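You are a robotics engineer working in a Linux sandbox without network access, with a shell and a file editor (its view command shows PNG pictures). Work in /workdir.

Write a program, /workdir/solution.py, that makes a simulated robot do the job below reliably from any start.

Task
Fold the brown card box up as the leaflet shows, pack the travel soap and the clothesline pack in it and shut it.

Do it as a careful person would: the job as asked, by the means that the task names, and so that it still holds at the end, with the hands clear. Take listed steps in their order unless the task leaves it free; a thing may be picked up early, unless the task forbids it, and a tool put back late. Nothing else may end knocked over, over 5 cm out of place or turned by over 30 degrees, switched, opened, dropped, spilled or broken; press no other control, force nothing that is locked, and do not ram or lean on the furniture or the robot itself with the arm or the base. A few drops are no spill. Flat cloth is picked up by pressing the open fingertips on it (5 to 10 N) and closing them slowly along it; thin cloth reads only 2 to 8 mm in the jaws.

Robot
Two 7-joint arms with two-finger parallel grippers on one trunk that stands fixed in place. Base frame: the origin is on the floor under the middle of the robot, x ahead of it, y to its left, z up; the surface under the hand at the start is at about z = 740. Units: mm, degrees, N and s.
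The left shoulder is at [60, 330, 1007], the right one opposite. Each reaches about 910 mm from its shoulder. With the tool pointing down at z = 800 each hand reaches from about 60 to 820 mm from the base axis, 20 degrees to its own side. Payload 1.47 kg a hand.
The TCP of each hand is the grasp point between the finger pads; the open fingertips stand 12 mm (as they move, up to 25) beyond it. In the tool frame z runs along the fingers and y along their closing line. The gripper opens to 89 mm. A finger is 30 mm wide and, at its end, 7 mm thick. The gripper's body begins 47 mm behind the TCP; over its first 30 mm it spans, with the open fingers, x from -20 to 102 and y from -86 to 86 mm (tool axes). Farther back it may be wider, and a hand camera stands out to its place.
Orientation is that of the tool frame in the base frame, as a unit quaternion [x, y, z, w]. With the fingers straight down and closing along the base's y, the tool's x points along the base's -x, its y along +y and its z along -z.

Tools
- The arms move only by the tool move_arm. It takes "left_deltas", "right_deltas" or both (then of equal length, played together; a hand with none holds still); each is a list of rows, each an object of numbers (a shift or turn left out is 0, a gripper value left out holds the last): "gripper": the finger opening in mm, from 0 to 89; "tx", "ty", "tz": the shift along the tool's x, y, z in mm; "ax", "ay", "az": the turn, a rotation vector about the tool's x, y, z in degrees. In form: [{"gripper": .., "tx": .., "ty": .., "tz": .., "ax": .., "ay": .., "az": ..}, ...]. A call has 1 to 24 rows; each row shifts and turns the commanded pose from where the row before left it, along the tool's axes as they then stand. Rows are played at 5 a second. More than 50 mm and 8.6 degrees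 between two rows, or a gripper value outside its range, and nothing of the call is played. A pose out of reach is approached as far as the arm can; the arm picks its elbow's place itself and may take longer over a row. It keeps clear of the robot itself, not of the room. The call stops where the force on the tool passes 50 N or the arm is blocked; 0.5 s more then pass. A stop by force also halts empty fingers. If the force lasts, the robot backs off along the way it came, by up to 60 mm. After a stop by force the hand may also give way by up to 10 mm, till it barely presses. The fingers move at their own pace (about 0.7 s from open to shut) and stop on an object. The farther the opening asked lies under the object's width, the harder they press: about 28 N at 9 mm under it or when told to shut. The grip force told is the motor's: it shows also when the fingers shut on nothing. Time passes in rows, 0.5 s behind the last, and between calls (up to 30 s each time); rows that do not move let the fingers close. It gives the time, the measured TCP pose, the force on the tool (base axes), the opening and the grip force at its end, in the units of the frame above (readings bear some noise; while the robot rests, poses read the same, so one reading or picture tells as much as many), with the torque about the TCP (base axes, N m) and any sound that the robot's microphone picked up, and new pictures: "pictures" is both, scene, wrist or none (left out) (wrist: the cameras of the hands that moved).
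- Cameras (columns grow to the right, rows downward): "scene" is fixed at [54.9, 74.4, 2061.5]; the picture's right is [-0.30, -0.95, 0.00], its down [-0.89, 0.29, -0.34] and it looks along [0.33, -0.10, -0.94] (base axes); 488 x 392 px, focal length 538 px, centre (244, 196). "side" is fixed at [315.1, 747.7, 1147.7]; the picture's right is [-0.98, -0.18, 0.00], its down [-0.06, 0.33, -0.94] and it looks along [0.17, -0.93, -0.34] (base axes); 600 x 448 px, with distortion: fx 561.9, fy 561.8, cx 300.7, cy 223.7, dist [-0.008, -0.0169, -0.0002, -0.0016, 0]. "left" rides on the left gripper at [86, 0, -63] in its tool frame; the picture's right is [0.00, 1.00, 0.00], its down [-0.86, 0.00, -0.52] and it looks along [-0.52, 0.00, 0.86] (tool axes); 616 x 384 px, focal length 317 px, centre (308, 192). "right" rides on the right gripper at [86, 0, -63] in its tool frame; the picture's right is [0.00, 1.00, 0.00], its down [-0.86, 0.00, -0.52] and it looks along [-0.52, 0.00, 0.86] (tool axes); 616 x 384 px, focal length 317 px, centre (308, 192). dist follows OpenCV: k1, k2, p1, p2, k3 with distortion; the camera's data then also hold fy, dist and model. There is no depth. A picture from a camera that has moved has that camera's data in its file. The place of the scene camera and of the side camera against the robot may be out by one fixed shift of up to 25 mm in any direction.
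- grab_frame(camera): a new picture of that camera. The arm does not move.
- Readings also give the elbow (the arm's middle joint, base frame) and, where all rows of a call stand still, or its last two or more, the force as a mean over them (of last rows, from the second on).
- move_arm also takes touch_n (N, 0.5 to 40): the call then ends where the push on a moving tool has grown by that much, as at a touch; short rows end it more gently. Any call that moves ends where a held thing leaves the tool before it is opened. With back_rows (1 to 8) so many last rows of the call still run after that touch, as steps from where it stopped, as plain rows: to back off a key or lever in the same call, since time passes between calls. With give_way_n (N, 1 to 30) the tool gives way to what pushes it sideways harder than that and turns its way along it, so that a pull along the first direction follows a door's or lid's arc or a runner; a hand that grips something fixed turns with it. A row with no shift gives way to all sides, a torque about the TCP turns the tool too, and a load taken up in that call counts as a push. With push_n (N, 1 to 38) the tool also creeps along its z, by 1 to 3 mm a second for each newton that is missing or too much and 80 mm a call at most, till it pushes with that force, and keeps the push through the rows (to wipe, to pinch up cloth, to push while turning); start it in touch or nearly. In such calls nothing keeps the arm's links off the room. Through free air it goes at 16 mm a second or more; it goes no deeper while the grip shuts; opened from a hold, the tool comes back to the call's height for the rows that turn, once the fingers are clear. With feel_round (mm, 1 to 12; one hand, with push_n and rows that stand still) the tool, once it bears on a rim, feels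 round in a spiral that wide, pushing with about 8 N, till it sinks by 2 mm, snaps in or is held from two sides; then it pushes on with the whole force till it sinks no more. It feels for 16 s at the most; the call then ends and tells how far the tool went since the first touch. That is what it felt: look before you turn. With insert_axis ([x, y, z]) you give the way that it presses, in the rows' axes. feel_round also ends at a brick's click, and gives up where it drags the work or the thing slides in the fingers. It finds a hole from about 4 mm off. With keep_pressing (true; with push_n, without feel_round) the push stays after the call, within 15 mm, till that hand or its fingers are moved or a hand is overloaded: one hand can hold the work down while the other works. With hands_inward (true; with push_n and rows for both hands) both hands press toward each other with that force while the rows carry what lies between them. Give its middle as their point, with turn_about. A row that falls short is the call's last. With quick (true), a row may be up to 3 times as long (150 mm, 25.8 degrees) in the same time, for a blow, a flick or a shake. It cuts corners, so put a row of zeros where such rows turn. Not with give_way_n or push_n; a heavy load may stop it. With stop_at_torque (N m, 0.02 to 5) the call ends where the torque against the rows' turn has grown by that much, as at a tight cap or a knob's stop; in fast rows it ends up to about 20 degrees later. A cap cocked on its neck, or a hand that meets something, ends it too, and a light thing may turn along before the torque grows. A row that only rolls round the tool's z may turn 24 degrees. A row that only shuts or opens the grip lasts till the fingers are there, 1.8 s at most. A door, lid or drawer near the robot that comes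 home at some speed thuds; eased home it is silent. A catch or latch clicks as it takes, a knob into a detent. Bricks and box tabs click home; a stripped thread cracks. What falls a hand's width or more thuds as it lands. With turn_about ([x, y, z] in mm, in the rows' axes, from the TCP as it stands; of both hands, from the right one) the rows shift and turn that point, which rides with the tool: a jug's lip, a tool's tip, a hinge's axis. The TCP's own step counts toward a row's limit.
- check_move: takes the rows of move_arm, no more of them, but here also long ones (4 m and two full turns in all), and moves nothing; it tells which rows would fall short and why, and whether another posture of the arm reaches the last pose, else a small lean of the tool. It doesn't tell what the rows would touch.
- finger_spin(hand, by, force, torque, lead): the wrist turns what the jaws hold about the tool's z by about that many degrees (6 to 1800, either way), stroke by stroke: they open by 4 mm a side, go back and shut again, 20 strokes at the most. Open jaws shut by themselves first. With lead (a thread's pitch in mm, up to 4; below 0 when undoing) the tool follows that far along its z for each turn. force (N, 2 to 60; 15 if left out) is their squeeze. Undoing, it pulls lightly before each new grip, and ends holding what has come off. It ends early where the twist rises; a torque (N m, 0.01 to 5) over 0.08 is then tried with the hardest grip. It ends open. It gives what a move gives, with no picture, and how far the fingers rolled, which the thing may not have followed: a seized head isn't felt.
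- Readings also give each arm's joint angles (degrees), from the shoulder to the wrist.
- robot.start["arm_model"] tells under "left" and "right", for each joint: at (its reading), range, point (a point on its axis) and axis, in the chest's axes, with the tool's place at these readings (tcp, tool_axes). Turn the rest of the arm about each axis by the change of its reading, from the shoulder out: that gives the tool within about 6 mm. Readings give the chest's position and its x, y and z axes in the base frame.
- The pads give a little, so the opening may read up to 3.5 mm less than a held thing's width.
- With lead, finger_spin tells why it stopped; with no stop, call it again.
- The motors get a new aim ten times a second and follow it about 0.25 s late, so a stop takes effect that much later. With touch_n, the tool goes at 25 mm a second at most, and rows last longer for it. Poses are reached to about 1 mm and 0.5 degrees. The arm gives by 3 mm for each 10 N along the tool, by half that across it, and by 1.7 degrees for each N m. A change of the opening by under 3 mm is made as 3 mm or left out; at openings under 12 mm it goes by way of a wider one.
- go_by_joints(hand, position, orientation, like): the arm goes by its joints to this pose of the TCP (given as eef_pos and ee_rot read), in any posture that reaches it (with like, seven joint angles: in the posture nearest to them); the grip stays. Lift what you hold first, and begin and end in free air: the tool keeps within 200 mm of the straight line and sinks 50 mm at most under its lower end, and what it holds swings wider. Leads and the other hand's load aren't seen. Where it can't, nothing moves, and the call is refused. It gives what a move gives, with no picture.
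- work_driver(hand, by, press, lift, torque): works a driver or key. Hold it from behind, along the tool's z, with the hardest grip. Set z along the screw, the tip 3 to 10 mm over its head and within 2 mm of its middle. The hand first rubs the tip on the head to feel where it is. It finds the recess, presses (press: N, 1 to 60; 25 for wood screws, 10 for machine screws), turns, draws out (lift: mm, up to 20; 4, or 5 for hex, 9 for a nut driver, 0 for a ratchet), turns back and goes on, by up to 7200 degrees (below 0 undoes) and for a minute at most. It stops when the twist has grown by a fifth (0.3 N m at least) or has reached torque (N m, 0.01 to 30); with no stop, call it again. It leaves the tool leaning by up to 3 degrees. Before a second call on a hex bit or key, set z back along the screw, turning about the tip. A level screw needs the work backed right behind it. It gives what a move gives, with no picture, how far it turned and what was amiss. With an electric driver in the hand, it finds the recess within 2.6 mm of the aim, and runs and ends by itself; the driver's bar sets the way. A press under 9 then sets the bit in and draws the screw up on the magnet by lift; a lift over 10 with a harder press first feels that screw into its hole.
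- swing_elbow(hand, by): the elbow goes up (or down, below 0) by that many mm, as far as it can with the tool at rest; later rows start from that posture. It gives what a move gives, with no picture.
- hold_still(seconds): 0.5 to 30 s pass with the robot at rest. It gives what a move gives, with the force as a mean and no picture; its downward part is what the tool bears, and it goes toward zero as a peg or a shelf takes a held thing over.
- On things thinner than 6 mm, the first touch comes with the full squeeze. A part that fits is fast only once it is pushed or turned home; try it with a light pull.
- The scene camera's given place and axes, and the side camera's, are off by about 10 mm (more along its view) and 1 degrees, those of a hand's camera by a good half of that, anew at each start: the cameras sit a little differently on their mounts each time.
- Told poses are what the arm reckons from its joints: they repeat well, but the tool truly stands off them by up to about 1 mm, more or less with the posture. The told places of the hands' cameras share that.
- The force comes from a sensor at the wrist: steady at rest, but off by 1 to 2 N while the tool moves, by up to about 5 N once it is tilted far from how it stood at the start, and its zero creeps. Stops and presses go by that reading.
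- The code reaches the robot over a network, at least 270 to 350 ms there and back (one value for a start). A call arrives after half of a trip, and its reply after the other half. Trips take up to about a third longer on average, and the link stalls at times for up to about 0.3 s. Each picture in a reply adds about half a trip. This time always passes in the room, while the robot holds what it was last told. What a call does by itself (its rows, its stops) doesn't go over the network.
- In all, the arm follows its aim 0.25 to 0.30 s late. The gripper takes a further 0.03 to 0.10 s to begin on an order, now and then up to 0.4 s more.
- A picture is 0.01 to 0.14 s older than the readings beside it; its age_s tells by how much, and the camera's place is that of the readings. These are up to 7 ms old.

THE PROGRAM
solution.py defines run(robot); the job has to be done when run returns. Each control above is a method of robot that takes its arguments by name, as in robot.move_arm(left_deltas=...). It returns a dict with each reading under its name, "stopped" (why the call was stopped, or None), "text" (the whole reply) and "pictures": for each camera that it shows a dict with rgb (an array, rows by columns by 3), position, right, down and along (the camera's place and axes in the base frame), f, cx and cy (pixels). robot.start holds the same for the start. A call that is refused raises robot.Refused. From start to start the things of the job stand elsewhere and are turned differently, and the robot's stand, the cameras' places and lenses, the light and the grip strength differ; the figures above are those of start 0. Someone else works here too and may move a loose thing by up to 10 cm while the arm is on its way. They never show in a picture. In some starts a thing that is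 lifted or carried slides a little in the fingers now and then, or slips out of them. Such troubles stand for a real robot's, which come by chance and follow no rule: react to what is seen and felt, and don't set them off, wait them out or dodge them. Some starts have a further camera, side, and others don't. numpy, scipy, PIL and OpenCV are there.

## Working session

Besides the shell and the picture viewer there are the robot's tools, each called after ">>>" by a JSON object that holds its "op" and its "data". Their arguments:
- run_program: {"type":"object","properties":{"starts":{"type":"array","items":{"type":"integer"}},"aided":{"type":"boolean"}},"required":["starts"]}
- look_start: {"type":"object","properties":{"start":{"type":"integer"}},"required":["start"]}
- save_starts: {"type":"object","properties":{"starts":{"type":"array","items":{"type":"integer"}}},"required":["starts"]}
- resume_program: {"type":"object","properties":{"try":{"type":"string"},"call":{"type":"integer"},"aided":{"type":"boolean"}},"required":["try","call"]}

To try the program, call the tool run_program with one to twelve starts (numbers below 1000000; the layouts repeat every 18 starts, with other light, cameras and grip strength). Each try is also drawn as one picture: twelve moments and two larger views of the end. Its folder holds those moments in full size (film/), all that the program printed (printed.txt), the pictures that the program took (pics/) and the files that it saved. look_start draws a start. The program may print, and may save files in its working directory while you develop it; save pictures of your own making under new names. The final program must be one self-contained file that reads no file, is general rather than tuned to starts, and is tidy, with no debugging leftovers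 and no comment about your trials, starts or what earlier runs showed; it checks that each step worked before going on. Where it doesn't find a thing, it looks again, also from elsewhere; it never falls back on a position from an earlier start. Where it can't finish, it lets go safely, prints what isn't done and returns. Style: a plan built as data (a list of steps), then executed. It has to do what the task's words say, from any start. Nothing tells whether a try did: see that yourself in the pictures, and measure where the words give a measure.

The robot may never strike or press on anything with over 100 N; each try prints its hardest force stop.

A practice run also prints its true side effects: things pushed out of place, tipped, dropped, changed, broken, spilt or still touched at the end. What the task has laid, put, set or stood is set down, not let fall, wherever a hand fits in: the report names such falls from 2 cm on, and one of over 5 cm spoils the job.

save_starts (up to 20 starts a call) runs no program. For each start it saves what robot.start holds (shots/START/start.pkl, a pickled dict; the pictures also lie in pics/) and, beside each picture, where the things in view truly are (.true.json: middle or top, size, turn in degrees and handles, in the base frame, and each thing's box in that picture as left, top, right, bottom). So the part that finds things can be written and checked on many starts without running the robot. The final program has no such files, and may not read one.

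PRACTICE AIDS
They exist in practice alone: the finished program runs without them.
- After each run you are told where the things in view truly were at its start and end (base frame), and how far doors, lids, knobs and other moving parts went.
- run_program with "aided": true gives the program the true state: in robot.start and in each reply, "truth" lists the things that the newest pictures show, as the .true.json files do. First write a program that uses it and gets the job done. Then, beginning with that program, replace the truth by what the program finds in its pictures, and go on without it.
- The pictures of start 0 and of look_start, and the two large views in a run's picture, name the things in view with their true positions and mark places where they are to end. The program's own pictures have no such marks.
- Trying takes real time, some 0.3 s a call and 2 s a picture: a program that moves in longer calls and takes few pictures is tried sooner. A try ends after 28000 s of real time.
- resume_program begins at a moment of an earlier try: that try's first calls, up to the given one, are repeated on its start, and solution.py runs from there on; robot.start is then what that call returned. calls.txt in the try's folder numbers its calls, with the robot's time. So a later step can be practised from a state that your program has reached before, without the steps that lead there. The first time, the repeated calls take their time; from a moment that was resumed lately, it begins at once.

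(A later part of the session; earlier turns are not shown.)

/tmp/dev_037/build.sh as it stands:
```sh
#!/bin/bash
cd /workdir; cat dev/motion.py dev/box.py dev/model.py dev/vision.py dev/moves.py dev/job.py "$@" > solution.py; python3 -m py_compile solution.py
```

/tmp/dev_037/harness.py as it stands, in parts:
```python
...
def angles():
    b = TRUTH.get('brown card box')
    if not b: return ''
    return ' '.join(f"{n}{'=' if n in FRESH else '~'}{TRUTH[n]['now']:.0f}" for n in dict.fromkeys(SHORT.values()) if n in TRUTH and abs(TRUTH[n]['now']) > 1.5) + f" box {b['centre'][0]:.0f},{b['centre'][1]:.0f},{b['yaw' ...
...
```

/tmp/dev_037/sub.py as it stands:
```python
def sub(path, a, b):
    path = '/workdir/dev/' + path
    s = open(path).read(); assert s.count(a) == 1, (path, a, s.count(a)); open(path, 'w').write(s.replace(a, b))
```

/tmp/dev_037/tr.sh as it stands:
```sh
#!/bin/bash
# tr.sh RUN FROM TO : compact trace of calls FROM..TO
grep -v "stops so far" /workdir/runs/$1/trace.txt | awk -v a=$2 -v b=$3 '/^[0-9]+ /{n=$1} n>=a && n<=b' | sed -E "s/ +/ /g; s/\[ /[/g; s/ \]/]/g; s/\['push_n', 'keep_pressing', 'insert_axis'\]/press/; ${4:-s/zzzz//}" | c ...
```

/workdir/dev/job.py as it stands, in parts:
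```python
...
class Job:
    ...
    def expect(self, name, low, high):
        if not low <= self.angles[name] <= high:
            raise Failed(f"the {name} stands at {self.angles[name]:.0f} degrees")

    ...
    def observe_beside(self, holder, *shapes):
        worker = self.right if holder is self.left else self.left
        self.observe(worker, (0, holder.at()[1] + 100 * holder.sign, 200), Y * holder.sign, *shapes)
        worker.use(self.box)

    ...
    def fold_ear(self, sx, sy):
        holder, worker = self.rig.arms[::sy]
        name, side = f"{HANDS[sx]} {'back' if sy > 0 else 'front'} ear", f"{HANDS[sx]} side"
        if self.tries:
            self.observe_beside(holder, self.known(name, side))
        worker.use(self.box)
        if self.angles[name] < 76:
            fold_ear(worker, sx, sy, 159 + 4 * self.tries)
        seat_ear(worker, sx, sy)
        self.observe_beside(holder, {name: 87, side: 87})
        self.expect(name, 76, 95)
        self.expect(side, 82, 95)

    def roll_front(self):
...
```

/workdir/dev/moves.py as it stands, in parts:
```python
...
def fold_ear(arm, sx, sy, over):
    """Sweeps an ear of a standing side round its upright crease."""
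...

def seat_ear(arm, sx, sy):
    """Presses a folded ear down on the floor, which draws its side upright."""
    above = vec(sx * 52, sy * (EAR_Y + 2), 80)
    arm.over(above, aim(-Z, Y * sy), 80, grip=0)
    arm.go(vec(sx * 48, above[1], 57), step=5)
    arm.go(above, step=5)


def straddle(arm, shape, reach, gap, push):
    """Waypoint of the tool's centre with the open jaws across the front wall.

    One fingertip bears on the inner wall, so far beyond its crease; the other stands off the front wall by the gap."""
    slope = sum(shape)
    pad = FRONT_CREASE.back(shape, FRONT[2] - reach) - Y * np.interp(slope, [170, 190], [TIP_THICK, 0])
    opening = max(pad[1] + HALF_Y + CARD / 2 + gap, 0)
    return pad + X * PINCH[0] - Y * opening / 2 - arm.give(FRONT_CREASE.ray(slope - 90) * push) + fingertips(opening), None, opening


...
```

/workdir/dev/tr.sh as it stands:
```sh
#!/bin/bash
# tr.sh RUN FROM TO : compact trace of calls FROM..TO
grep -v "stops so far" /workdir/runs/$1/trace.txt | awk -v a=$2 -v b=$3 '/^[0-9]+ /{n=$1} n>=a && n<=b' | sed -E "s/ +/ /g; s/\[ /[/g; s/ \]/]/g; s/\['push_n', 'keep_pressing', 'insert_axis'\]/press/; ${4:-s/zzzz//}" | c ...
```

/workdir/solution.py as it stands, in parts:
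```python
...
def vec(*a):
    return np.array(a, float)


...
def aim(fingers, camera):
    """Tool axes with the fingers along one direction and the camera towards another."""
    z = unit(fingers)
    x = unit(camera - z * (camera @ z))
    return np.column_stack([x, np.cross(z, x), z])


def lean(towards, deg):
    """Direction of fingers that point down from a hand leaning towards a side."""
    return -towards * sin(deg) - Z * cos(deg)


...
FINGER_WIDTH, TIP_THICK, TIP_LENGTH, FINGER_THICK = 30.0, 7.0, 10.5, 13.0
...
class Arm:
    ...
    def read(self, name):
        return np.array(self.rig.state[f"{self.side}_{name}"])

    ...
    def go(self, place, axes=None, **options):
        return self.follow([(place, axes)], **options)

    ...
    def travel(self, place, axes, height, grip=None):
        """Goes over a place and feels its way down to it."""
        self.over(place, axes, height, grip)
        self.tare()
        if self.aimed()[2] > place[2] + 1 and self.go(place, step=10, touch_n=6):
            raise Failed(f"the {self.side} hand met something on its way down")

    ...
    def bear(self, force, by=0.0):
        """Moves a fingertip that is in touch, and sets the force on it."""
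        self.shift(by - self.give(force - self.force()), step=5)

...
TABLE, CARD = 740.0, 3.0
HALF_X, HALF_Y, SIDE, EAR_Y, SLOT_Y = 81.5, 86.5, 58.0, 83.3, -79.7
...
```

```bash
cd /workdir && for d in runs/03[3-8]_*; do printf "%s: " $(basename $d); grep "^## " $d/log.txt | grep -E "fold the left back|fold the right back|hold the floor down with the right|right front ear|roll the" | sed -E 's/.*\| R.([0-9]+) L.([0-9]+).*/\1,\2/' | tr '\n' ' '; grep -v "stops so far" $d/trace.txt | awk '/^# ## roll/{on=1} /^# ## fold the back/{on=0} on' | grep -oE " T=[0-9]+" | sed 's/ T=//' | sort -n | tail -1; done; dev/tr.sh 035_start40 138 176 's/q4=[0-9]+ q7=-?[0-9]+//; s/ box.*//; s/H\[[^]]*\]//; s/rb.[0-9]+ lb.[0-9]+//' 140
```

```text
033_start11: 87,87 87,84 83,84 83,86 84,86 98
033_start13: 87,87 87,86 84,86 84,85 86,85 98
033_start15: 87,87 87,86 85,86 85,84 87,84 98
033_start2: 88,86 88,84 86,84 86,84 84,84 97
033_start4: 87,87 87,84 85,84 85,84 84,84 65
033_start9: 87,88 87,85 84,85 84,85 84,85 97
034_start18: 87,87 87,87 87,87 87,88 86,88 98
034_start22: 87,87 87,87 88,87 034_start26: 87,87 87,85 88,85 88,84 88,84 98
034_start28: 034_start33: 87,87 87,87 87,87 87,88 87,88 98
034_start34: 87,87 87,85 87,85 87,87 87,87 98
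035_start40: 88,87 88,87 88,87 88,87 88,87 62
035_start46: 87,87 87,87 88,87 88,87 88,87 75
036_start19: 87,88 87,88 87,88 87,88 86,88 98
036_start40: 87,86 87,83 87,83 87,87 88,87 98
036_start46: 87,86 87,84 87,84 87,87 87,87 99
037_start21: 87,87 87,84 87,84 87,82 86,82 97
037_start24: 87,87 87,87 88,87 88,88 88,88 98
037_start25: 87,87 87,88 86,88 86,84 86,84 98
037_start30: 88,86 87,83 88,83 88,84 88,84 123
037_start32: 87,86 87,83 86,83 86,87 88,87 98
037_start35: 87,87 87,84 87,84 87,85 88,85 98
037_start36: 86,87 86,85 87,85 86,86 84,86 97
037_start64: 87,88 87,88 82,88 82,83 87,83 98
038_start14: 87,86 87,82 88,82 88,87 87,87 98
038_start25: 88,86 88,83 85,83 85,82 85,82 73
038_start30: 88,86 88,83 88,83 88,85 88,85 87
038_start32: 87,86 87,87 84,87 84,86 83,86 74
038_start36: 86,87 86,86 85,86 85,86 84,86 98
038_start64: 87,87 87,87 86,87 86,84 85,84 98
138 grab ['camera'] R=88 L=87  rf=-13 lf=-12
# fit[22] 465,-279,179.2 d[-1.1 -0.8 0.2] q=0.34 0.1s
139 move r [-0.4 38.8 84.5] d[0.4 1.2 0.5] F[0. -0.6 -0.3] w0.0  R=88 L=87  rf=-13 lf=-12
140 move ['touch_n'] r [-0.5 39.7 13.7] d[0.5 0.3 0.3] F[-0.3 0.4 0.4] w0.0  R=88 L=87  rf=-13 lf=-12
141 move r [-1. 39.4 3.7] d[1. 0.6 -3.7] F[3. -0.8 9.4] w0.0  R=88 L=87  rf=-13 lf=-12
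142 move press r [-1.2 39.5 3.6] d[1.2 0.5 -3.6] F[4.1 -1.2 13.7] w0.0  R=88 L=87  rf=-13 lf=-12
143 move press r [-1.3 39.4 3.4] d[0.1 0. 0.2] F[0.6 -3.9 29.9] w0.0  R=88 L=87  rf=-13 lf=-12
144 move press r [-1.2 39.4 3.3] d[-0. -0. 0.1] F[0.3 -0.3 29.1] w0.0  R=88 L=87  rf=-13 lf=-12
145 move l [17.5 -85.2 197.1] d[0.9 0.4 0.6] F[0. -0.1 -0.5] w88.9   R=88 L=87  rf=-13 lf=-12
146 grab ['camera']  R=88 L=87  rf=-13 lf=-12
# fit[23] 465,-278,179.4 d[-0.9 -1.7 0.4] q=0.45 0.2s
# ## fold the left front ear in | call 146 t 344 | R=88 L=87  rf=-13 lf=-12
147 move l [-132.9 -120.4 90.2] d[-1.1 -0.9 -0.2] F[-0. 0.1 -0.3] w0.0   R=88 L=87  rf=-13 lf=-12
148 move ['touch_n'] l [-133.7 -120.6 20.] d[-0.3 -0.7 0.] F[0.1 0.2 0.2] w0.0   R=88 L=87  rf=-13 lf=-12
149 move l [-33.7 -78.6 10.3] d[-16.2 20.2 -0.3] F[0.1 -0.6 0.2] w0.0   R=88 L=90  rf=-13 lf=114
150 move l [-50.1 -57.8 10.3] d[0.2 -0.5 -0.3] F[0.7 0. 0.3] w0.0   R=88 L=81  rf=-13 lf=146
151 hold ['seconds']  R=88 L=81  rf=-13 lf=146
152 move l [-52. -118.7 9.7] d[-0.7 -0.8 0.3] F[0.2 0.4 -0.1] w0.0   R=88 L=81  rf=-13 lf=85
153 move l [-52.7 -119.5 80.5] d[0.7 0.9 -0.5] F[0.1 0.2 0.] w0.0   R=88 L=81  rf=-13 lf=85
154 move l [-52.9 -86.1 80.6] d[0.9 0.8 -0.6] F[-0. 0.2 -0.2] w0.0   R=88 L=81  rf=-13 lf=85
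155 move l [-47.9 -84.6 60.9] d[-0.1 -0.7 -2.9] F[1.1 -0.2 2.9] w0.0   R=88 L=84  rf=-13 lf=86
156 move l [-45.3 -85.6 57.3] d[-0.4 -1.7 -3.8] F[2.1 -0.2 4.3] w0.0   R=88 L=90  rf=-13 lf=84
157 move l [-43.5 -86.6 55.8] d[0.3 -2.4 -6.3] F[1.6 0.4 7.3] w0.0   R=88 L=92  rf=-13 lf=82
158 move l [-53.1 -85.7 80.2] d[1.1 0.4 -0.2] F[0. -0.1 0.1] w0.0   R=88 L=87  rf=-13 lf=80
159 move l [-29.2 -112.3 197.1] d[-0.4 0.4 0.7] F[0.1 -0.2 -0.3] w0.0   R=88 L=87  rf=-13 lf=80
160 move l [17.8 -85.2 197.7] d[0.3 0.8 0.1] F[-0.3 -0.5 0.4] w88.9   R=88 L=87  rf=-13 lf=80
161 grab ['camera']  R=88 L=87  rf=-13 lf=80
# fit[24] 465,-279,179.2 d[-0.2 -1.3 0.2] q=0.43 lf=83.2/80 L=88.2/87 0.8s
# ## fold the right front ear in | call 161 t 381 | R=88 L=87  rf=-13 lf=80
162 move l [133.9 -120.6 90.7] d[0.1 -0.7 -0.7] F[-0.1 -0.1 0.2] w0.0   R=88 L=87  rf=-13 lf=80
163 move ['touch_n'] l [134.2 -120.1 20.] d[-0.2 -1.2 0.] F[0.1 0. 0.1] w0.0   R=88 L=87  rf=-13 lf=80
164 move l [33.4 -78.9 9.8] d[16.6 20.5 0.2] F[-0.3 -0.5 0.3] w0.0   R=91 L=87  rf=114 lf=80
165 move l [50. -57.8 9.5] d[-0. -0.6 0.5] F[-0.6 -0.1 0.2] w0.0   R=85 L=87  rf=147 lf=80
166 hold ['seconds']  R=85 L=87  rf=147 lf=80
167 move l [52.6 -118.8 9.1] d[0.1 -0.6 0.9] F[0.2 0. 0.1] w0.0   R=85 L=87  rf=86 lf=80
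168 move l [51.7 -118.7 80.6] d[0.9 -0.1 -0.6] F[0.3 0. -0.2] w0.0   R=85 L=87  rf=86 lf=80
169 move l [51.3 -84.9 80.6] d[0.7 -0.4 -0.6] F[-0.2 -0.1 0.1] w0.0   R=85 L=87  rf=86 lf=80
170 move l [47. -84.7 59.8] d[1. -0.6 -1.8] F[-0.7 -0. 2.2] w0.0   R=86 L=87  rf=86 lf=80
171 move l [46.2 -87.1 57.3] d[2.9 -0.3 -3.8] F[-2.4 -0.1 5.2] w0.0   R=90 L=87  rf=82 lf=80
172 move l [45.3 -88.4 55.9] d[3.5 -0.4 -5.] F[-2.8 0.1 6.3] w0.0   R=92 L=87  rf=80 lf=80
173 move l [51.9 -84.9 79.8] d[0.1 -0.4 0.2] F[0.3 0. 0.] w0.0   R=88 L=87  rf=79 lf=80
174 move l [51.7 -84.8 196.8] d[0.2 -0.1 0.9] F[0.4 0.1 -0.4] w0.0   R=88 L=87  rf=79 lf=80
175 move l [17.6 -84.9 197.3] d[0.8 0.3 0.4] F[0.3 0.2 -0.1] w88.9   R=88 L=87  rf=79 lf=80
176 grab ['camera']  R=88 L=87  rf=79 lf=80
# fit[25] 465,-279,179.1 d[-0.2 -1.2 0.1] q=0.43 rf=80.6/79 R=87.0/88 0.8s
# ## roll the front wall over the ears | call 176 t 417 | R=88 L=87  rf=79 lf=80
```

```bash
cd /workdir && dev/tr.sh 038_start32 206 308 's/q4=[0-9]+ q7=-?[0-9]+//; s/ box.*//; s/H\[[^]]*\]//; s/rb.[0-9]+ lb.[0-9]+//; s/ d\[[^]]*\]//; s/R.[0-9]+ L.[0-9]+//' 120
```

```text
206 move press r [56.3 -83.3 59.5] F[-0.9 -0.3 30.7] w0.0    rf=90 lf=90 F=89 T=74 I=98
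207 move r [56.4 -82.4 78.1] F[0. 0. 0.1] w0.0    rf=90 lf=90 F=89 T=66 I=104
208 move r [57.7 110. 90.] F[0.5 1.1 -0.3] w0.0    rf=90 lf=90 F=89 T=65 I=104
# roll the front wall over the ears and press its tabs home: the tabs have not clicked home
209 move l [543.4 -94.4 21.] F[-0.8 -0.3 0.8] w29.7    rf=90 lf=89 F=88 T=58 I=97
210 move l [543.3 -93.6 100.3] F[-0.5 0.3 -0.6] w30.1    rf=89 lf=89 F=88 T=55 I=94 D=2
211 move l [543.2 -93.4 150.1] F[-0.4 0. -0.2] w30.1    rf=89 lf=89 F=88 T=55 I=94 D=2
212 move r [439.1 -284.6 100.4] F[-0.2 -1.1 -0.7] w0.0    rf=89 lf=89 F=88 T=55 I=93 B=2 D=2
213 move r [439.1 -284.2 149.8] F[-0.2 -0.8 -0.6] w0.0    rf=89 lf=89 F=88 T=55 I=93 B=2 D=2
214 move l [-49.9 -82.6 219.8] F[0.3 -0.2 -0.6] w30.1    rf=89 lf=89 F=88 T=54 I=93 B=2 D=2
215 move l [-0.3 -150.3 220.1] F[0.3 -0.3 -0.2] w88.9    rf=87 lf=87 F=51 T=42 I=70
216 grab ['camera']   rf=87 lf=87 F=51 T=42 I=70
# fit[24] 501,-168,182.0 q=0.22 F=74.0/51 T=8.2/42 I=6.0/70 6.3s
# fit[24] 501,-167,182.0 q=0.29 F=50.4/51 T=34.7/42 I=60.2/70 0.9s
# fit[24] 501,-168,182.0 q=0.30 F=49.8/51 T=35.6/42 I=59.3/70 0.9s
217 move l [1.1 -189.7 219.5] F[0.4 -0. 0.2] w88.9    rf=87 lf=87 F=51 T=42 I=70
218 move r [65.4 114.1 199.8] F[0.2 0.7 -0.4] w0.0    rf=87 lf=87 F=51 T=42 I=70
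219 move r [0. 39.9 199.6] F[0.3 0.8 -0.2] w88.5    rf=87 lf=87 F=51 T=42 I=70
220 grab ['camera']   rf=87 lf=87 F=51 T=42 I=70
# fit[25] 500,-168,182.0 q=0.21 4.4s
221 move r [-0.7 41.1 84.5] F[1.3 -0.1 -0.4] w0.0    rf=87 lf=87 F=51 T=42 I=70
222 move ['touch_n'] r [-0.8 40.7 14.4] F[-0.4 0. 0.1] w0.0    rf=87 lf=87 F=51 T=42 I=70
223 move r [-1.1 40.6 3.8] F[3.1 0.5 7.1] w0.0    rf=87 lf=87 F=51 T=42 I=70
224 move press r [-1.7 40.5 3.6] F[5.8 0.6 14.2] w0.0    rf=87 lf=87 F=51 T=42 I=70
225 move press r [-1.9 40.5 3.4] F[3. -0.6 31.2] w0.0    rf=87 lf=87 F=51 T=42 I=70
226 move press r [-1.8 40.5 3.4] F[0.4 -0.3 29.8] w0.0    rf=87 lf=87 F=51 T=42 I=70
227 move l [-1. -58.9 199.2] F[0.2 0.1 -0.1] w88.9     rf=87 lf=87 F=51 T=42 I=70
228 grab ['camera']    rf=87 lf=87 F=51 T=42 I=70
# fit[26] 502,-171,181.8 q=0.29 0.1s
229 move press r [-1.8 40.5 3.4] F[1.2 2.7 30.7] w0.0    rf=87 lf=87 F=51 T=42 I=70
230 move l [1.1 -223.7 100.1] F[0.1 -0.1 -0.1] w0.0     rf=87 lf=87 F=51 T=42 I=70
231 move ['touch_n'] l [1.6 -224.2 3.8] F[0.2 0.1 0.1] w0.0     rf=87 lf=87 F=51 T=42 I=70
232 move l [0.4 -102.1 94.8] F[-0.3 0.2 0.2] w0.0     rf=87 lf=87 F=51 T=42 I=70
233 move l [0.7 -50.4 93.2] F[-0.1 0.3 0.2] w0.0     rf=87 lf=87 F=51 T=42 I=70
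234 move l [-47.2 -80.2 116.4] F[0.3 -0. 0.2] w43.8     rf=87 lf=87 F=51 T=42 I=70
235 move l [-46.7 -77.1 103.5] F[0. 0.2 0.2] w49.7     rf=87 lf=87 F=51 T=42 I=70
236 move l [-47.3 -74.2 87.3] F[0.5 0.1 0.3] w56.7     rf=87 lf=87 F=51 T=42 I=70
237 move l [-47. -69.3 81.3] F[4. -3.1 13.] w55.3     rf=89 lf=91 F=53 T=44 I=73
238 move l [-48.7 -66.4 67.4] F[0. 0.4 9.3] w50.0     rf=90 lf=121 F=71 T=49 I=66
239 move l [-48.4 -65.6 56.7] F[-0.6 3.2 8.9] w46.5     rf=88 lf=115 F=69 T=46 I=70
240 move l [-48.2 -64.1 52.9] F[-1.3 6.1 9.5] w42.3     rf=88 lf=113 F=68 T=44 I=74
241 move l [-47.7 -63. 52.6] F[-1. 9.4 10.] w36.8     rf=88 lf=110 F=67 T=42 I=77
242 move l [-47.3 -65. 54.] F[-1.3 10.6 10.4] w33.6     rf=88 lf=88 F=64 T=39 I=80
243 move l [-47.2 -68.2 55.2] F[-2.4 11.9 9.3] w33.6     rf=88 lf=88 F=60 T=39 I=80
244 move l [-46.9 -72.4 55.9] F[-0.6 8.1 8.1] w33.6     rf=88 lf=88 F=56 T=39 I=80
245 move l [-47. -75.8 56.2] F[-0.2 6.4 8.] w33.6     rf=88 lf=88 F=53 T=40 I=80
246 move l [-47. -77.3 56.2] F[1.4 4. 9.] w33.6     rf=88 lf=88 F=52 T=40 I=80
247 move l [-47.5 -76.7 49.5] F[0.7 5. 8.8] w33.6     rf=88 lf=88 F=50 T=41 I=80
248 move r [-1.3 39.9 21.] F[0.2 -0. -0.4] w0.0    rf=88 lf=88 F=49 T=41 I=80
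249 move r [0.3 25.8 90.5] F[0.1 0.2 -0.2] w0.0    rf=88 lf=88 F=49 T=41 I=80
250 move r [57.2 109.8 90.] F[0.5 0.1 -0.6] w0.0    rf=88 lf=88 F=49 T=41 I=80
251 move r [57.1 110.2 90.5] F[-0.9 1. -0.2] w0.0    rf=88 lf=88 F=48 T=42 I=80
252 move r [57.1 -81. 84.8] F[-1. 0.4 0.] w0.0    rf=88 lf=88 F=48 T=42 I=80
253 move ['touch_n'] r [56.8 -81.4 69.6] F[-0. -0.2 0.2] w0.0    rf=88 lf=88 F=48 T=42 I=79
254 move l [-48.4 -79.4 48.6] F[0.9 0.7 9.8] w33.2    rf=88 lf=88 F=48 T=42 I=79
255 move r [56.9 -80.9 61.7] F[2. 1.2 4.] w0.0    rf=88 lf=88 F=47 T=43 I=79
256 move press r [57.2 -81.2 60.9] F[4.8 3.8 13.2] w0.0    rf=88 lf=88 F=47 T=43 I=79
257 move l [-48.3 -79.9 48.5] F[-0.3 0.5 0.1] w33.2     rf=88 lf=88 F=46 T=43 I=79
258 move press r [56.4 -82.3 60.1] F[-0.9 -0.2 28.2] w0.0    rf=90 lf=90 F=47 T=40 I=82
259 move r [56.9 -81.5 75.2] F[-0. -0.2 -0.1] w0.0    rf=89 lf=89 F=46 T=40 I=82
260 move l [-48.5 -79.9 48.8] F[-0.3 0.1 1.6] w33.2    rf=89 lf=89 F=46 T=40 I=81
261 move r [56.9 -81.8 62.3] F[1.4 0.6 3.2] w0.0    rf=89 lf=89 F=46 T=40 I=81
262 move press r [56.8 -82.3 61.9] F[0.7 0.5 2.6] w0.0    rf=89 lf=89 F=46 T=41 I=81
# >> 262 stopped in row 3 (left hand): the held thing left the tool; the commanded pose is now the measured one
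263 move l [-48.4 -79.9 48.5] F[-0.2 0.1 0.8] w33.2     rf=89 lf=89 F=46 T=41 I=81
264 move press r [56.7 -82.6 60.3] F[-2.6 1. 28.9] w0.0    rf=91 lf=91 F=46 T=40 I=82
265 move r [56.6 -82.2 75.6] F[0.3 -0. -0.1] w0.0    rf=90 lf=90 F=46 T=40 I=82
266 move l [-48.5 -80. 48.7] F[-0.3 -0.3 1.2] w33.2    rf=90 lf=90 F=46 T=40 I=82
267 move r [56.7 -82. 62.3] F[1.3 0.8 3.8] w0.0    rf=90 lf=90 F=46 T=40 I=81
268 move press r [56.6 -82.5 60.7] F[3.9 2.8 13.9] w0.0    rf=90 lf=90 F=45 T=41 I=82
269 move l [-48.3 -79.9 48.5] F[-0.3 0.2 0.4] w33.2     rf=89 lf=89 F=45 T=41 I=82
270 move press r [56.5 -83.4 60.2] F[-0.1 0.2 30.4] w0.0    rf=92 lf=92 F=45 T=40 I=83
271 move r [57.1 -83.1 76.9] F[-0. -0.1 0.3] w0.0    rf=91 lf=91 F=45 T=40 I=82
272 move r [57.7 110.5 89.6] F[-0.1 0.6 -0.3] w0.0    rf=91 lf=91 F=46 T=40 I=81
# roll the front wall over the ears and press its tabs home: the tabs have not clicked home
273 move l [548.8 -90.5 27.] F[-0.2 -0.3 4.8] w47.6    rf=86 lf=86 F=41 T=41 I=81
274 move l [548.7 -88.6 96.9] F[0. -0.3 0.] w43.8    rf=86 lf=86 F=41 T=42 I=71
275 move l [548. -88.6 146.7] F[0.3 -0.1 0.2] w43.8    rf=86 lf=86 F=41 T=42 I=71
276 move r [455.3 -283.4 100.2] F[-0.5 -0.7 -0.6] w0.0    rf=86 lf=86 F=41 T=42 I=71
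277 move r [455.9 -283. 149.6] F[-0.2 -0.7 -0.5] w0.0    rf=86 lf=86 F=41 T=42 I=71
278 move l [-48.1 -81.7 221.7] F[0. 0.1 0.5] w43.8    rf=86 lf=86 F=41 T=42 I=71
279 move l [0.7 -150.4 220.8] F[-0.2 0.4 0.3] w88.9    rf=86 lf=86 F=41 T=42 I=71
280 grab ['camera']   rf=86 lf=86 F=41 T=42 I=71
# fit[27] 503,-164,182.2 q=0.20 F=69.3/41 T=10.8/42 I=6.9/71 6.2s
# fit[27] 503,-164,182.2 q=0.31 F=44.2/41 T=22.6/42 I=75.6/71 0.8s
# fit[27] 504,-165,181.9 q=0.31 F=41.3/41 T=40.2/42 I=63.6/71 1.0s
281 move l [-0.3 -190.4 220.1] F[-0.1 0.2 -0.1] w88.9    rf=86 lf=86 F=41 T=42 I=71
282 move r [52.6 116.6 200.8] F[0.5 0.7 -0.6] w0.0    rf=86 lf=86 F=41 T=42 I=71
283 move r [0.5 39.6 200.1] F[0.5 0.9 -0.5] w88.5    rf=86 lf=86 F=41 T=42 I=71
284 grab ['camera']   rf=86 lf=86 F=41 T=42 I=71
# fit[28] 503,-166,182.1 q=0.22 4.6s
285 move r [0.8 39.9 85.] F[1.1 -0.2 -0.5] w0.0    rf=86 lf=86 F=41 T=42 I=71
286 move ['touch_n'] r [-0.7 40. 15.4] F[-0. -0.3 0.1] w0.0    rf=86 lf=86 F=41 T=42 I=71
287 move r [-1.2 40. 3.7] F[1.7 0.5 5.1] w0.0    rf=86 lf=86 F=41 T=42 I=71
288 move press r [-1.6 40. 3.5] F[5. 1.5 15.5] w0.0    rf=86 lf=86 F=41 T=42 I=71
289 move press r [-1.6 40. 3.4] F[2.5 -0.2 29.5] w0.0    rf=86 lf=86 F=41 T=42 I=71
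290 move l [-0.3 -60. 199.5] F[0. 0. -0.1] w88.9     rf=86 lf=86 F=41 T=42 I=71
291 grab ['camera']    rf=86 lf=86 F=41 T=42 I=71
# fit[29] 505,-167,182.3 q=0.30 0.2s
292 move press r [-1.7 40. 3.3] F[1.7 2. 29.3] w0.0    rf=86 lf=86 F=41 T=42 I=71
293 move press r [-1.7 39.9 3.3] F[-0.6 3.7 29.9] w0.0    rf=86 lf=86 F=41 T=42 I=71
294 move l [0.2 -223.7 99.2] F[-0.1 0.2 0.] w0.0     rf=86 lf=86 F=41 T=42 I=71
295 move ['touch_n'] l [0.1 -223.7 4.] F[-0.3 0.2 1.6] w0.0     rf=86 lf=86 F=41 T=42 I=71
# roll the front wall over the ears and press its tabs home: the left hand met something on its way down
296 move l [495.1 63.3 99.8] F[-0.1 -0.4 0.] w0.0     rf=86 lf=86 F=41 T=42 I=71
297 move l [495. 63. 149.8] F[0. 0.2 -0.1] w0.0     rf=86 lf=86 F=41 T=42 I=71
298 move l [0.6 -230.7 219.6] F[0.2 -0.2 -0.2] w0.0     rf=86 lf=86 F=41 T=42 I=71
299 move l [0.2 -149.8 219.4] F[0.2 0.3 0.2] w88.9     rf=86 lf=86 F=41 T=42 I=71
300 grab ['camera']    rf=86 lf=86 F=41 T=42 I=71
# fit NONE ['front wall', 'wall top', 'inner wall']
# fit[30] 504,-159,182.5 q=0.29 F=50.4/41 T=11.5/42 I=71.9/71 1.0s
# fit[30] 507,-172,181.5 q=0.18 F=87.7/41 T=48.2/42 I=98.7/71 5.8s
301 move l [-1.2 -224.4 100.1] F[0. 0.1 0.4] w0.0     rf=86 lf=86 F=41 T=42 I=71
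302 move ['touch_n'] l [-0.4 -224.7 11.9] F[0.2 -0.1 0.1] w0.0     rf=86 lf=86 F=41 T=42 I=71
# roll the front wall over the ears and press its tabs home: the left hand met something on its way down
303 move l [495.8 72.6 99.1] F[0. 0.1 -0.1] w0.0     rf=86 lf=86 F=41 T=42 I=71
304 move l [495.1 72.4 149.4] F[-0.1 0.2 0.] w0.0     rf=86 lf=86 F=41 T=42 I=71
305 move r [-0.4 39.6 20.1] F[0.2 0.3 -0.4] w0.0    rf=86 lf=86 F=41 T=42 I=71
306 move r [505.3 -194.6 100.2] F[0. -0.3 -0.2] w0.0    rf=86 lf=86 F=41 T=42 I=71
307 move r [505. -194.9 149.7] F[0.3 -0.1 0.] w0.0    rf=86 lf=86 F=41 T=42 I=71
# Not done: roll the front wall over the ears and press its tabs home; fold the back wall up; hold the lid down with the
# ## end | call 307 real 1194 |   rf=86 lf=86 F=41 T=42 I=71
```

```bash
cd /workdir && cat > /tmp/e1.py <<'EOF'
exec(open('/workdir/dev/sub.py').read())
s = open('/workdir/dev/moves.py').read()
a, b = s.index('def seat_ear('), s.index('def straddle')
s = s[:a] + '''def set_upright(arm, sx, sy):
    """Pushes a side in till its folded ear stands on the floor; a side that leans out would hold the ear in the wall top's way."""
    out, upright = X * sx, vec(sx * (HALF_X + CARD / 2 + FINGER_THICK), sy * 82, 42)
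    arm.travel(upright + out * 18, aim(lean(Y * sy, 12), Y * sy), 80, grip=0)
    arm.go(upright - out * 2, step=5)
    for _ in range(3):
        arm.bear(out * 6.5)
    arm.go(upright + out * 18, step=5)


''' + s[b:]
open('/workdir/dev/moves.py', 'w').write(s)
sub('job.py', '''        if self.angles[name] < 76:
            fold_ear(worker, sx, sy, 159 + 4 * self.tries)
        seat_ear(worker, sx, sy)
        self.observe_beside(holder, {name: 87, side: 87})
        self.expect(name, 76, 95)
        self.expect(side, 82, 95)
''', '''        if self.angles[name] < 84:
            fold_ear(worker, sx, sy, 159 + 3 * self.tries)
        set_upright(worker, sx, sy)
        self.observe_beside(holder, {name: 87, side: 87})
        self.expect(name, 84 - 2 * self.tries, 97)
        self.expect(side, 85 - self.tries, 95)
''')
EOF
python3 /tmp/e1.py && dev/build.sh dev/harness.py && python3 -c "import ast;ast.parse(open('solution.py').read())"
```

```text
(no output)
```

>>> {"op": "run_program", "data": {"starts": [32,25,22,33], "aided": true}}

```text
start 32: the program ran to its end; ended at 1015 s after 427 calls; force stops 0; side effects: none; picture: runs/039_start32/film.png
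truly, at the start (base frame, mm): brown card box middle [523.0, -153.0, 741.0], turned 172.0 degrees; travel soap middle [465.0, 140.0, 753.0], turned -90.0 degrees; brown card box inside top [523.0, -155.0, 743.0], turned 172.0 degrees; clothesline pack middle [555.0, 140.0, 753.0], turned -90.0 degrees; blue goods tray middle [510.0, 140.0, 746.0], turned -90.0 degrees; brown card box inner wall middle [548.0, 25.0, 741.0], turned to -0.0 degrees (shut 90.0, open 0.0); brown card box right side middle [414.0, -138.0, 741.0], turned to -0.0 degrees (shut 90.0, open 0.0); brown card box right front ear middle [430.0, -26.0, 741.0], turned to -0.0 degrees (shut 90.0, open 0.0); brown card box right back ear middle [398.0, -249.0, 741.0], turned to 0.0 degrees (shut 90.0, open 0.0); brown card box wall top middle [544.0, -6.0, 741.0], turned to -0.0 degrees (shut 90.0, open 0.0); brown card box front wall middle [539.0, -38.0, 741.0], turned to -0.0 degrees (shut 90.0, open 0.0); brown card box back wall middle [507.0, -268.0, 741.0], turned to -0.0 degrees (shut 90.0, open 0.0); brown card box right lid wing middle [393.0, -367.0, 741.0], turned to 0.0 degrees (shut 90.0, open 0.0); brown card box left front ear middle [648.0, -57.0, 741.0], turned to -0.0 degrees (shut 90.0, open 0.0); brown card box lid middle [492.0, -377.0, 741.0], turned to 0.0 degrees (shut 90.0, open 0.0); brown card box left side middle [633.0, -169.0, 741.0], turned to -0.0 degrees (shut 90.0, open 0.0)
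truly, at the end (base frame, mm): brown card box middle [484.0, -29.0, 741.0], turned -180.0 degrees; travel soap middle [485.0, -66.0, 751.0], turned 1.0 degrees; brown card box inside top [484.0, -30.0, 743.0], turned -180.0 degrees; clothesline pack middle [483.0, -2.0, 751.0], turned -179.0 degrees; brown card box wall top middle [483.0, 55.0, 800.0], turned to 84.2 degrees (shut 90.0, open 0.0); brown card box front wall middle [483.0, 58.0, 771.0], turned to 89.5 degrees (shut 90.0, open 0.0); brown card box lid flap middle [483.0, 48.0, 775.0], turned to 90.2 degrees (shut 90.0, open 0.0); brown card box inner wall middle [483.0, 51.0, 772.0], turned to 95.0 degrees (shut 90.0, open 0.0); blue goods tray middle [510.0, 140.0, 746.0], turned -90.0 degrees; brown card box left front ear middle [535.0, 55.0, 771.0], turned to 89.6 degrees (shut 90.0, open 0.0); brown card box right front ear middle [431.0, 55.0, 771.0], turned to 89.6 degrees (shut 90.0, open 0.0); brown card box lid middle [484.0, -33.0, 800.0], turned to 90.0 degrees (shut 90.0, open 0.0); brown card box left lid wing middle [559.0, -29.0, 777.0], turned to 94.2 degrees (shut 90.0, open 0.0); brown card box right lid wing middle [407.0, -30.0, 777.0], turned to 92.1 degrees (shut 90.0, open 0.0); brown card box left side middle [565.0, -28.0, 771.0], turned to 89.2 degrees (shut 90.0, open 0.0); brown card box right side middle [402.0, -29.0, 771.0], turned to 89.6 degrees (shut 90.0, open 0.0)
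truly, parts that move: brown card box inner wall turns from 90 (shut) to 0 (open) degrees: -0 at the start, -0 to 108 on the way, 95 at the end; brown card box right side turns from 90 (shut) to 0 (open) degrees: -0 at the start, -0 to 146.3 on the way, 89.6 at the end; brown card box right front ear turns from 90 (shut) to 0 (open) degrees: -0 at the start, -27.8 to 151.8 on the way, 89.6 at the end; brown card box right back ear turns from 90 (shut) to 0 (open) degrees: 0 at the start, -27.8 to 153.2 on the way, 89.7 at the end; brown card box wall top turns from 90 (shut) to 0 (open) degrees: -0 at the start, -0 to 98.1 on the way, 84.2 at the end; brown card box front wall turns from 90 (shut) to 0 (open) degrees: -0 at the start, -0 to 90.5 on the way, 89.5 at the end; brown card box back wall turns from 90 (shut) to 0 (open) degrees: -0 at the start, -1 to 90.4 on the way, 90 at the end; brown card box right lid wing turns from 90 (shut) to 0 (open) degrees: 0 at the start, 0 to 156.9 on the way, 92.1 at the end
pack the travel soap: the left hand met something on its way down
The box is folded, packed and shut.

start 25: the program ran to its end; ended at 944 s after 423 calls; force stops 0; side effects: none; picture: runs/039_start25/film.png
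truly, at the start (base frame, mm): brown card box middle [449.0, -111.0, 741.0], turned -161.0 degrees; travel soap middle [415.0, 240.0, 753.0], turned -90.0 degrees; brown card box inside top [450.0, -113.0, 743.0], turned -161.0 degrees; clothesline pack middle [505.0, 240.0, 753.0], turned -90.0 degrees; brown card box right side middle [345.0, -147.0, 741.0], turned to -0.0 degrees (shut 90.0, open 0.0); brown card box right front ear middle [308.0, -40.0, 741.0], turned to -0.0 degrees (shut 90.0, open 0.0); brown card box front wall middle [412.0, -1.0, 741.0], turned to -0.0 degrees (shut 90.0, open 0.0); brown card box right back ear middle [382.0, -253.0, 741.0], turned to 0.0 degrees (shut 90.0, open 0.0); brown card box wall top middle [401.0, 29.0, 741.0], turned to -0.0 degrees (shut 90.0, open 0.0); brown card box back wall middle [487.0, -220.0, 741.0], turned to -0.0 degrees (shut 90.0, open 0.0); brown card box inner wall middle [391.0, 59.0, 741.0], turned to -0.0 degrees (shut 90.0, open 0.0); brown card box left side middle [554.0, -75.0, 741.0], turned to -0.0 degrees (shut 90.0, open 0.0); brown card box left front ear middle [517.0, 31.0, 741.0], turned to -0.0 degrees (shut 90.0, open 0.0); blue goods tray middle [460.0, 240.0, 746.0], turned -90.0 degrees; brown card box left back ear middle [591.0, -182.0, 741.0], turned to 0.0 degrees (shut 90.0, open 0.0); brown card box right lid wing middle [430.0, -361.0, 741.0], turned to 0.0 degrees (shut 90.0, open 0.0)
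truly, at the end (base frame, mm): brown card box middle [450.0, -17.0, 741.0], turned -180.0 degrees; travel soap middle [450.0, -57.0, 751.0], turned -179.0 degrees; brown card box inside top [450.0, -18.0, 743.0], turned -180.0 degrees; clothesline pack middle [450.0, 9.0, 751.0], turned -179.0 degrees; brown card box wall top middle [449.0, 67.0, 800.0], turned to 83.9 degrees (shut 90.0, open 0.0); brown card box front wall middle [449.0, 70.0, 771.0], turned to 89.5 degrees (shut 90.0, open 0.0); brown card box lid flap middle [449.0, 58.0, 776.0], turned to 87.9 degrees (shut 90.0, open 0.0); brown card box inner wall middle [449.0, 63.0, 772.0], turned to 95.4 degrees (shut 90.0, open 0.0); brown card box left front ear middle [502.0, 67.0, 771.0], turned to 89.6 degrees (shut 90.0, open 0.0); brown card box right front ear middle [397.0, 66.0, 771.0], turned to 89.6 degrees (shut 90.0, open 0.0); blue goods tray middle [460.0, 240.0, 746.0], turned -90.0 degrees; brown card box lid middle [450.0, -24.0, 800.0], turned to 91.9 degrees (shut 90.0, open 0.0); brown card box left lid wing middle [525.0, -20.0, 777.0], turned to 93.4 degrees (shut 90.0, open 0.0); brown card box right lid wing middle [374.0, -21.0, 777.0], turned to 93.3 degrees (shut 90.0, open 0.0); brown card box left side middle [532.0, -16.0, 771.0], turned to 89.2 degrees (shut 90.0, open 0.0); brown card box right side middle [368.0, -17.0, 771.0], turned to 89.6 degrees (shut 90.0, open 0.0)
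truly, parts that move: brown card box right side turns from 90 (shut) to 0 (open) degrees: -0 at the start, -0 to 146.9 on the way, 89.6 at the end; brown card box right front ear turns from 90 (shut) to 0 (open) degrees: -0 at the start, -27.9 to 150.1 on the way, 89.6 at the end; brown card box front wall turns from 90 (shut) to 0 (open) degrees: -0 at the start, -0 to 90.4 on the way, 89.5 at the end; brown card box right back ear turns from 90 (shut) to 0 (open) degrees: 0 at the start, -27.9 to 150.7 on the way, 89.5 at the end; brown card box wall top turns from 90 (shut) to 0 (open) degrees: -0 at the start, -0.1 to 97.8 on the way, 83.9 at the end; brown card box back wall turns from 90 (shut) to 0 (open) degrees: -0 at the start, -0.3 to 90.4 on the way, 87.8 at the end; brown card box inner wall turns from 90 (shut) to 0 (open) degrees: -0 at the start, -0 to 109.5 on the way, 95.4 at the end; brown card box left side turns from 90 (shut) to 0 (open) degrees: -0 at the start, -0 to 145.2 on the way, 89.2 at the end
The box is folded, packed and shut.

start 22: the program ran to its end; ended at 984 s after 426 calls; force stops 0; side effects: none; picture: runs/039_start22/film.png
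truly, at the start (base frame, mm): brown card box middle [495.0, -295.0, 741.0], turned 165.0 degrees; travel soap middle [365.0, 40.0, 753.0], turned -90.0 degrees; brown card box inside top [495.0, -296.0, 743.0], turned 165.0 degrees; clothesline pack middle [455.0, 40.0, 753.0], turned -90.0 degrees; blue goods tray middle [410.0, 40.0, 746.0], turned -90.0 degrees; brown card box inner wall middle [541.0, -121.0, 741.0], turned to -0.0 degrees (shut 90.0, open 0.0); brown card box right side middle [388.0, -267.0, 741.0], turned to -0.0 degrees (shut 90.0, open 0.0); brown card box right front ear middle [417.0, -158.0, 741.0], turned to -0.0 degrees (shut 90.0, open 0.0); brown card box wall top middle [533.0, -152.0, 741.0], turned to -0.0 degrees (shut 90.0, open 0.0); brown card box right back ear middle [360.0, -376.0, 741.0], turned to 0.0 degrees (shut 90.0, open 0.0); brown card box front wall middle [525.0, -183.0, 741.0], turned to -0.0 degrees (shut 90.0, open 0.0); brown card box back wall middle [466.0, -407.0, 741.0], turned to -0.0 degrees (shut 90.0, open 0.0); brown card box right lid wing middle [341.0, -492.0, 741.0], turned to 0.0 degrees (shut 90.0, open 0.0); brown card box left front ear middle [631.0, -214.0, 741.0], turned to -0.0 degrees (shut 90.0, open 0.0); brown card box lid middle [438.0, -514.0, 741.0], turned to 0.0 degrees (shut 90.0, open 0.0); brown card box left side middle [602.0, -323.0, 741.0], turned to -0.0 degrees (shut 90.0, open 0.0)
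truly, at the end (base frame, mm): brown card box middle [453.0, -129.0, 741.0], turned 180.0 degrees; travel soap middle [453.0, -169.0, 751.0], turned -180.0 degrees; brown card box inside top [453.0, -130.0, 743.0], turned 180.0 degrees; clothesline pack middle [453.0, -102.0, 751.0], turned -179.0 degrees; brown card box wall top middle [453.0, -45.0, 800.0], turned to 82.4 degrees (shut 90.0, open 0.0); brown card box front wall middle [453.0, -42.0, 771.0], turned to 89.6 degrees (shut 90.0, open 0.0); brown card box lid flap middle [453.0, -53.0, 776.0], turned to 88.1 degrees (shut 90.0, open 0.0); brown card box inner wall middle [453.0, -49.0, 772.0], turned to 96.8 degrees (shut 90.0, open 0.0); blue goods tray middle [410.0, 40.0, 746.0], turned -90.0 degrees; brown card box right front ear middle [401.0, -45.0, 771.0], turned to 89.6 degrees (shut 90.0, open 0.0); brown card box left front ear middle [505.0, -45.0, 771.0], turned to 89.6 degrees (shut 90.0, open 0.0); brown card box lid middle [453.0, -136.0, 800.0], turned to 91.7 degrees (shut 90.0, open 0.0); brown card box right lid wing middle [377.0, -132.0, 778.0], turned to 92.9 degrees (shut 90.0, open 0.0); brown card box left lid wing middle [528.0, -132.0, 778.0], turned to 94.1 degrees (shut 90.0, open 0.0); brown card box right side middle [371.0, -128.0, 771.0], turned to 89.5 degrees (shut 90.0, open 0.0); brown card box left side middle [534.0, -129.0, 771.0], turned to 89.7 degrees (shut 90.0, open 0.0)
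truly, parts that move: brown card box inner wall turns from 90 (shut) to 0 (open) degrees: -0 at the start, -0 to 99.4 on the way, 96.8 at the end; brown card box right side turns from 90 (shut) to 0 (open) degrees: -0 at the start, -0 to 145.7 on the way, 89.5 at the end; brown card box right front ear turns from 90 (shut) to 0 (open) degrees: -0 at the start, -26.1 to 150.7 on the way, 89.6 at the end; brown card box wall top turns from 90 (shut) to 0 (open) degrees: -0 at the start, -0.1 to 98 on the way, 82.4 at the end; brown card box right back ear turns from 90 (shut) to 0 (open) degrees: 0 at the start, -26.1 to 151.8 on the way, 89.5 at the end; brown card box front wall turns from 90 (shut) to 0 (open) degrees: -0 at the start, -0 to 90.5 on the way, 89.6 at the end; brown card box back wall turns from 90 (shut) to 0 (open) degrees: -0 at the start, -0.1 to 90.4 on the way, 87.8 at the end; brown card box right lid wing turns from 90 (shut) to 0 (open) degrees: 0 at the start, 0 to 157.6 on the way, 92.9 at the end
The box is folded, packed and shut.

start 33: the program ran to its end; ended at 987 s after 423 calls; force stops 0; side effects: none; picture: runs/039_start33/film.png
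truly, at the start (base frame, mm): brown card box middle [380.0, -285.0, 741.0], turned -180.0 degrees; travel soap middle [364.0, 26.0, 753.0], turned -84.0 degrees; brown card box inside top [380.0, -287.0, 743.0], turned -180.0 degrees; clothesline pack middle [453.0, 35.0, 753.0], turned -84.0 degrees; brown card box left lid wing middle [480.0, -515.0, 741.0], turned to 0.0 degrees (shut 90.0, open 0.0); brown card box lid middle [381.0, -511.0, 741.0], turned to 0.0 degrees (shut 90.0, open 0.0); brown card box back wall middle [381.0, -401.0, 741.0], turned to -0.0 degrees (shut 90.0, open 0.0); brown card box left back ear middle [491.0, -398.0, 741.0], turned to 0.0 degrees (shut 90.0, open 0.0); blue goods tray middle [409.0, 31.0, 746.0], turned -84.0 degrees; brown card box lid flap middle [381.0, -617.0, 741.0], turned to 0.0 degrees (shut 90.0, open 0.0); brown card box right lid wing middle [281.0, -515.0, 741.0], turned to 0.0 degrees (shut 90.0, open 0.0); brown card box right back ear middle [270.0, -398.0, 741.0], turned to 0.0 degrees (shut 90.0, open 0.0); brown card box left side middle [491.0, -285.0, 741.0], turned to -0.0 degrees (shut 90.0, open 0.0); brown card box inner wall middle [380.0, -105.0, 741.0], turned to -0.0 degrees (shut 90.0, open 0.0); brown card box wall top middle [380.0, -137.0, 741.0], turned to -0.0 degrees (shut 90.0, open 0.0); brown card box front wall middle [380.0, -169.0, 741.0], turned to -0.0 degrees (shut 90.0, open 0.0)
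truly, at the end (base frame, mm): brown card box middle [450.0, -145.0, 741.0], turned 180.0 degrees; travel soap middle [451.0, -187.0, 751.0], turned 179.0 degrees; brown card box inside top [450.0, -147.0, 743.0], turned 180.0 degrees; clothesline pack middle [451.0, -121.0, 751.0], turned 180.0 degrees; brown card box wall top middle [451.0, -62.0, 800.0], turned to 84.7 degrees (shut 90.0, open 0.0); brown card box front wall middle [451.0, -58.0, 771.0], turned to 89.5 degrees (shut 90.0, open 0.0); brown card box lid flap middle [451.0, -69.0, 776.0], turned to 89.9 degrees (shut 90.0, open 0.0); brown card box inner wall middle [451.0, -65.0, 771.0], turned to 94.6 degrees (shut 90.0, open 0.0); blue goods tray middle [409.0, 31.0, 746.0], turned -84.0 degrees; brown card box left front ear middle [503.0, -62.0, 771.0], turned to 89.6 degrees (shut 90.0, open 0.0); brown card box right front ear middle [398.0, -61.0, 771.0], turned to 89.6 degrees (shut 90.0, open 0.0); brown card box lid middle [450.0, -150.0, 800.0], turned to 90.2 degrees (shut 90.0, open 0.0); brown card box left lid wing middle [526.0, -147.0, 777.0], turned to 93.7 degrees (shut 90.0, open 0.0); brown card box right lid wing middle [374.0, -146.0, 777.0], turned to 92.2 degrees (shut 90.0, open 0.0); brown card box left side middle [532.0, -146.0, 771.0], turned to 89.2 degrees (shut 90.0, open 0.0); brown card box right side middle [368.0, -145.0, 771.0], turned to 89.2 degrees (shut 90.0, open 0.0)
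truly, parts that move: brown card box left lid wing turns from 90 (shut) to 0 (open) degrees: 0 at the start, 0 to 159.1 on the way, 93.7 at the end; brown card box lid turns from 90 (shut) to 0 (open) degrees: 0 at the start, -1.9 to 90.2 on the way, 90.2 at the end; brown card box back wall turns from 90 (shut) to 0 (open) degrees: -0 at the start, -0.8 to 90.4 on the way, 89.7 at the end; brown card box left back ear turns from 90 (shut) to 0 (open) degrees: 0 at the start, -24.4 to 147.6 on the way, 89.6 at the end; brown card box lid flap turns from 90 (shut) to 0 (open) degrees: 0 at the start, 0 to 109.4 on the way, 89.9 at the end; brown card box right lid wing turns from 90 (shut) to 0 (open) degrees: 0 at the start, 0 to 156.3 on the way, 92.2 at the end; brown card box right back ear turns from 90 (shut) to 0 (open) degrees: 0 at the start, -25.8 to 149.1 on the way, 89.6 at the end; brown card box left side turns from 90 (shut) to 0 (open) degrees: -0 at the start, -0 to 145.1 on the way, 89.2 at the end
The box is folded, packed and shut.
```

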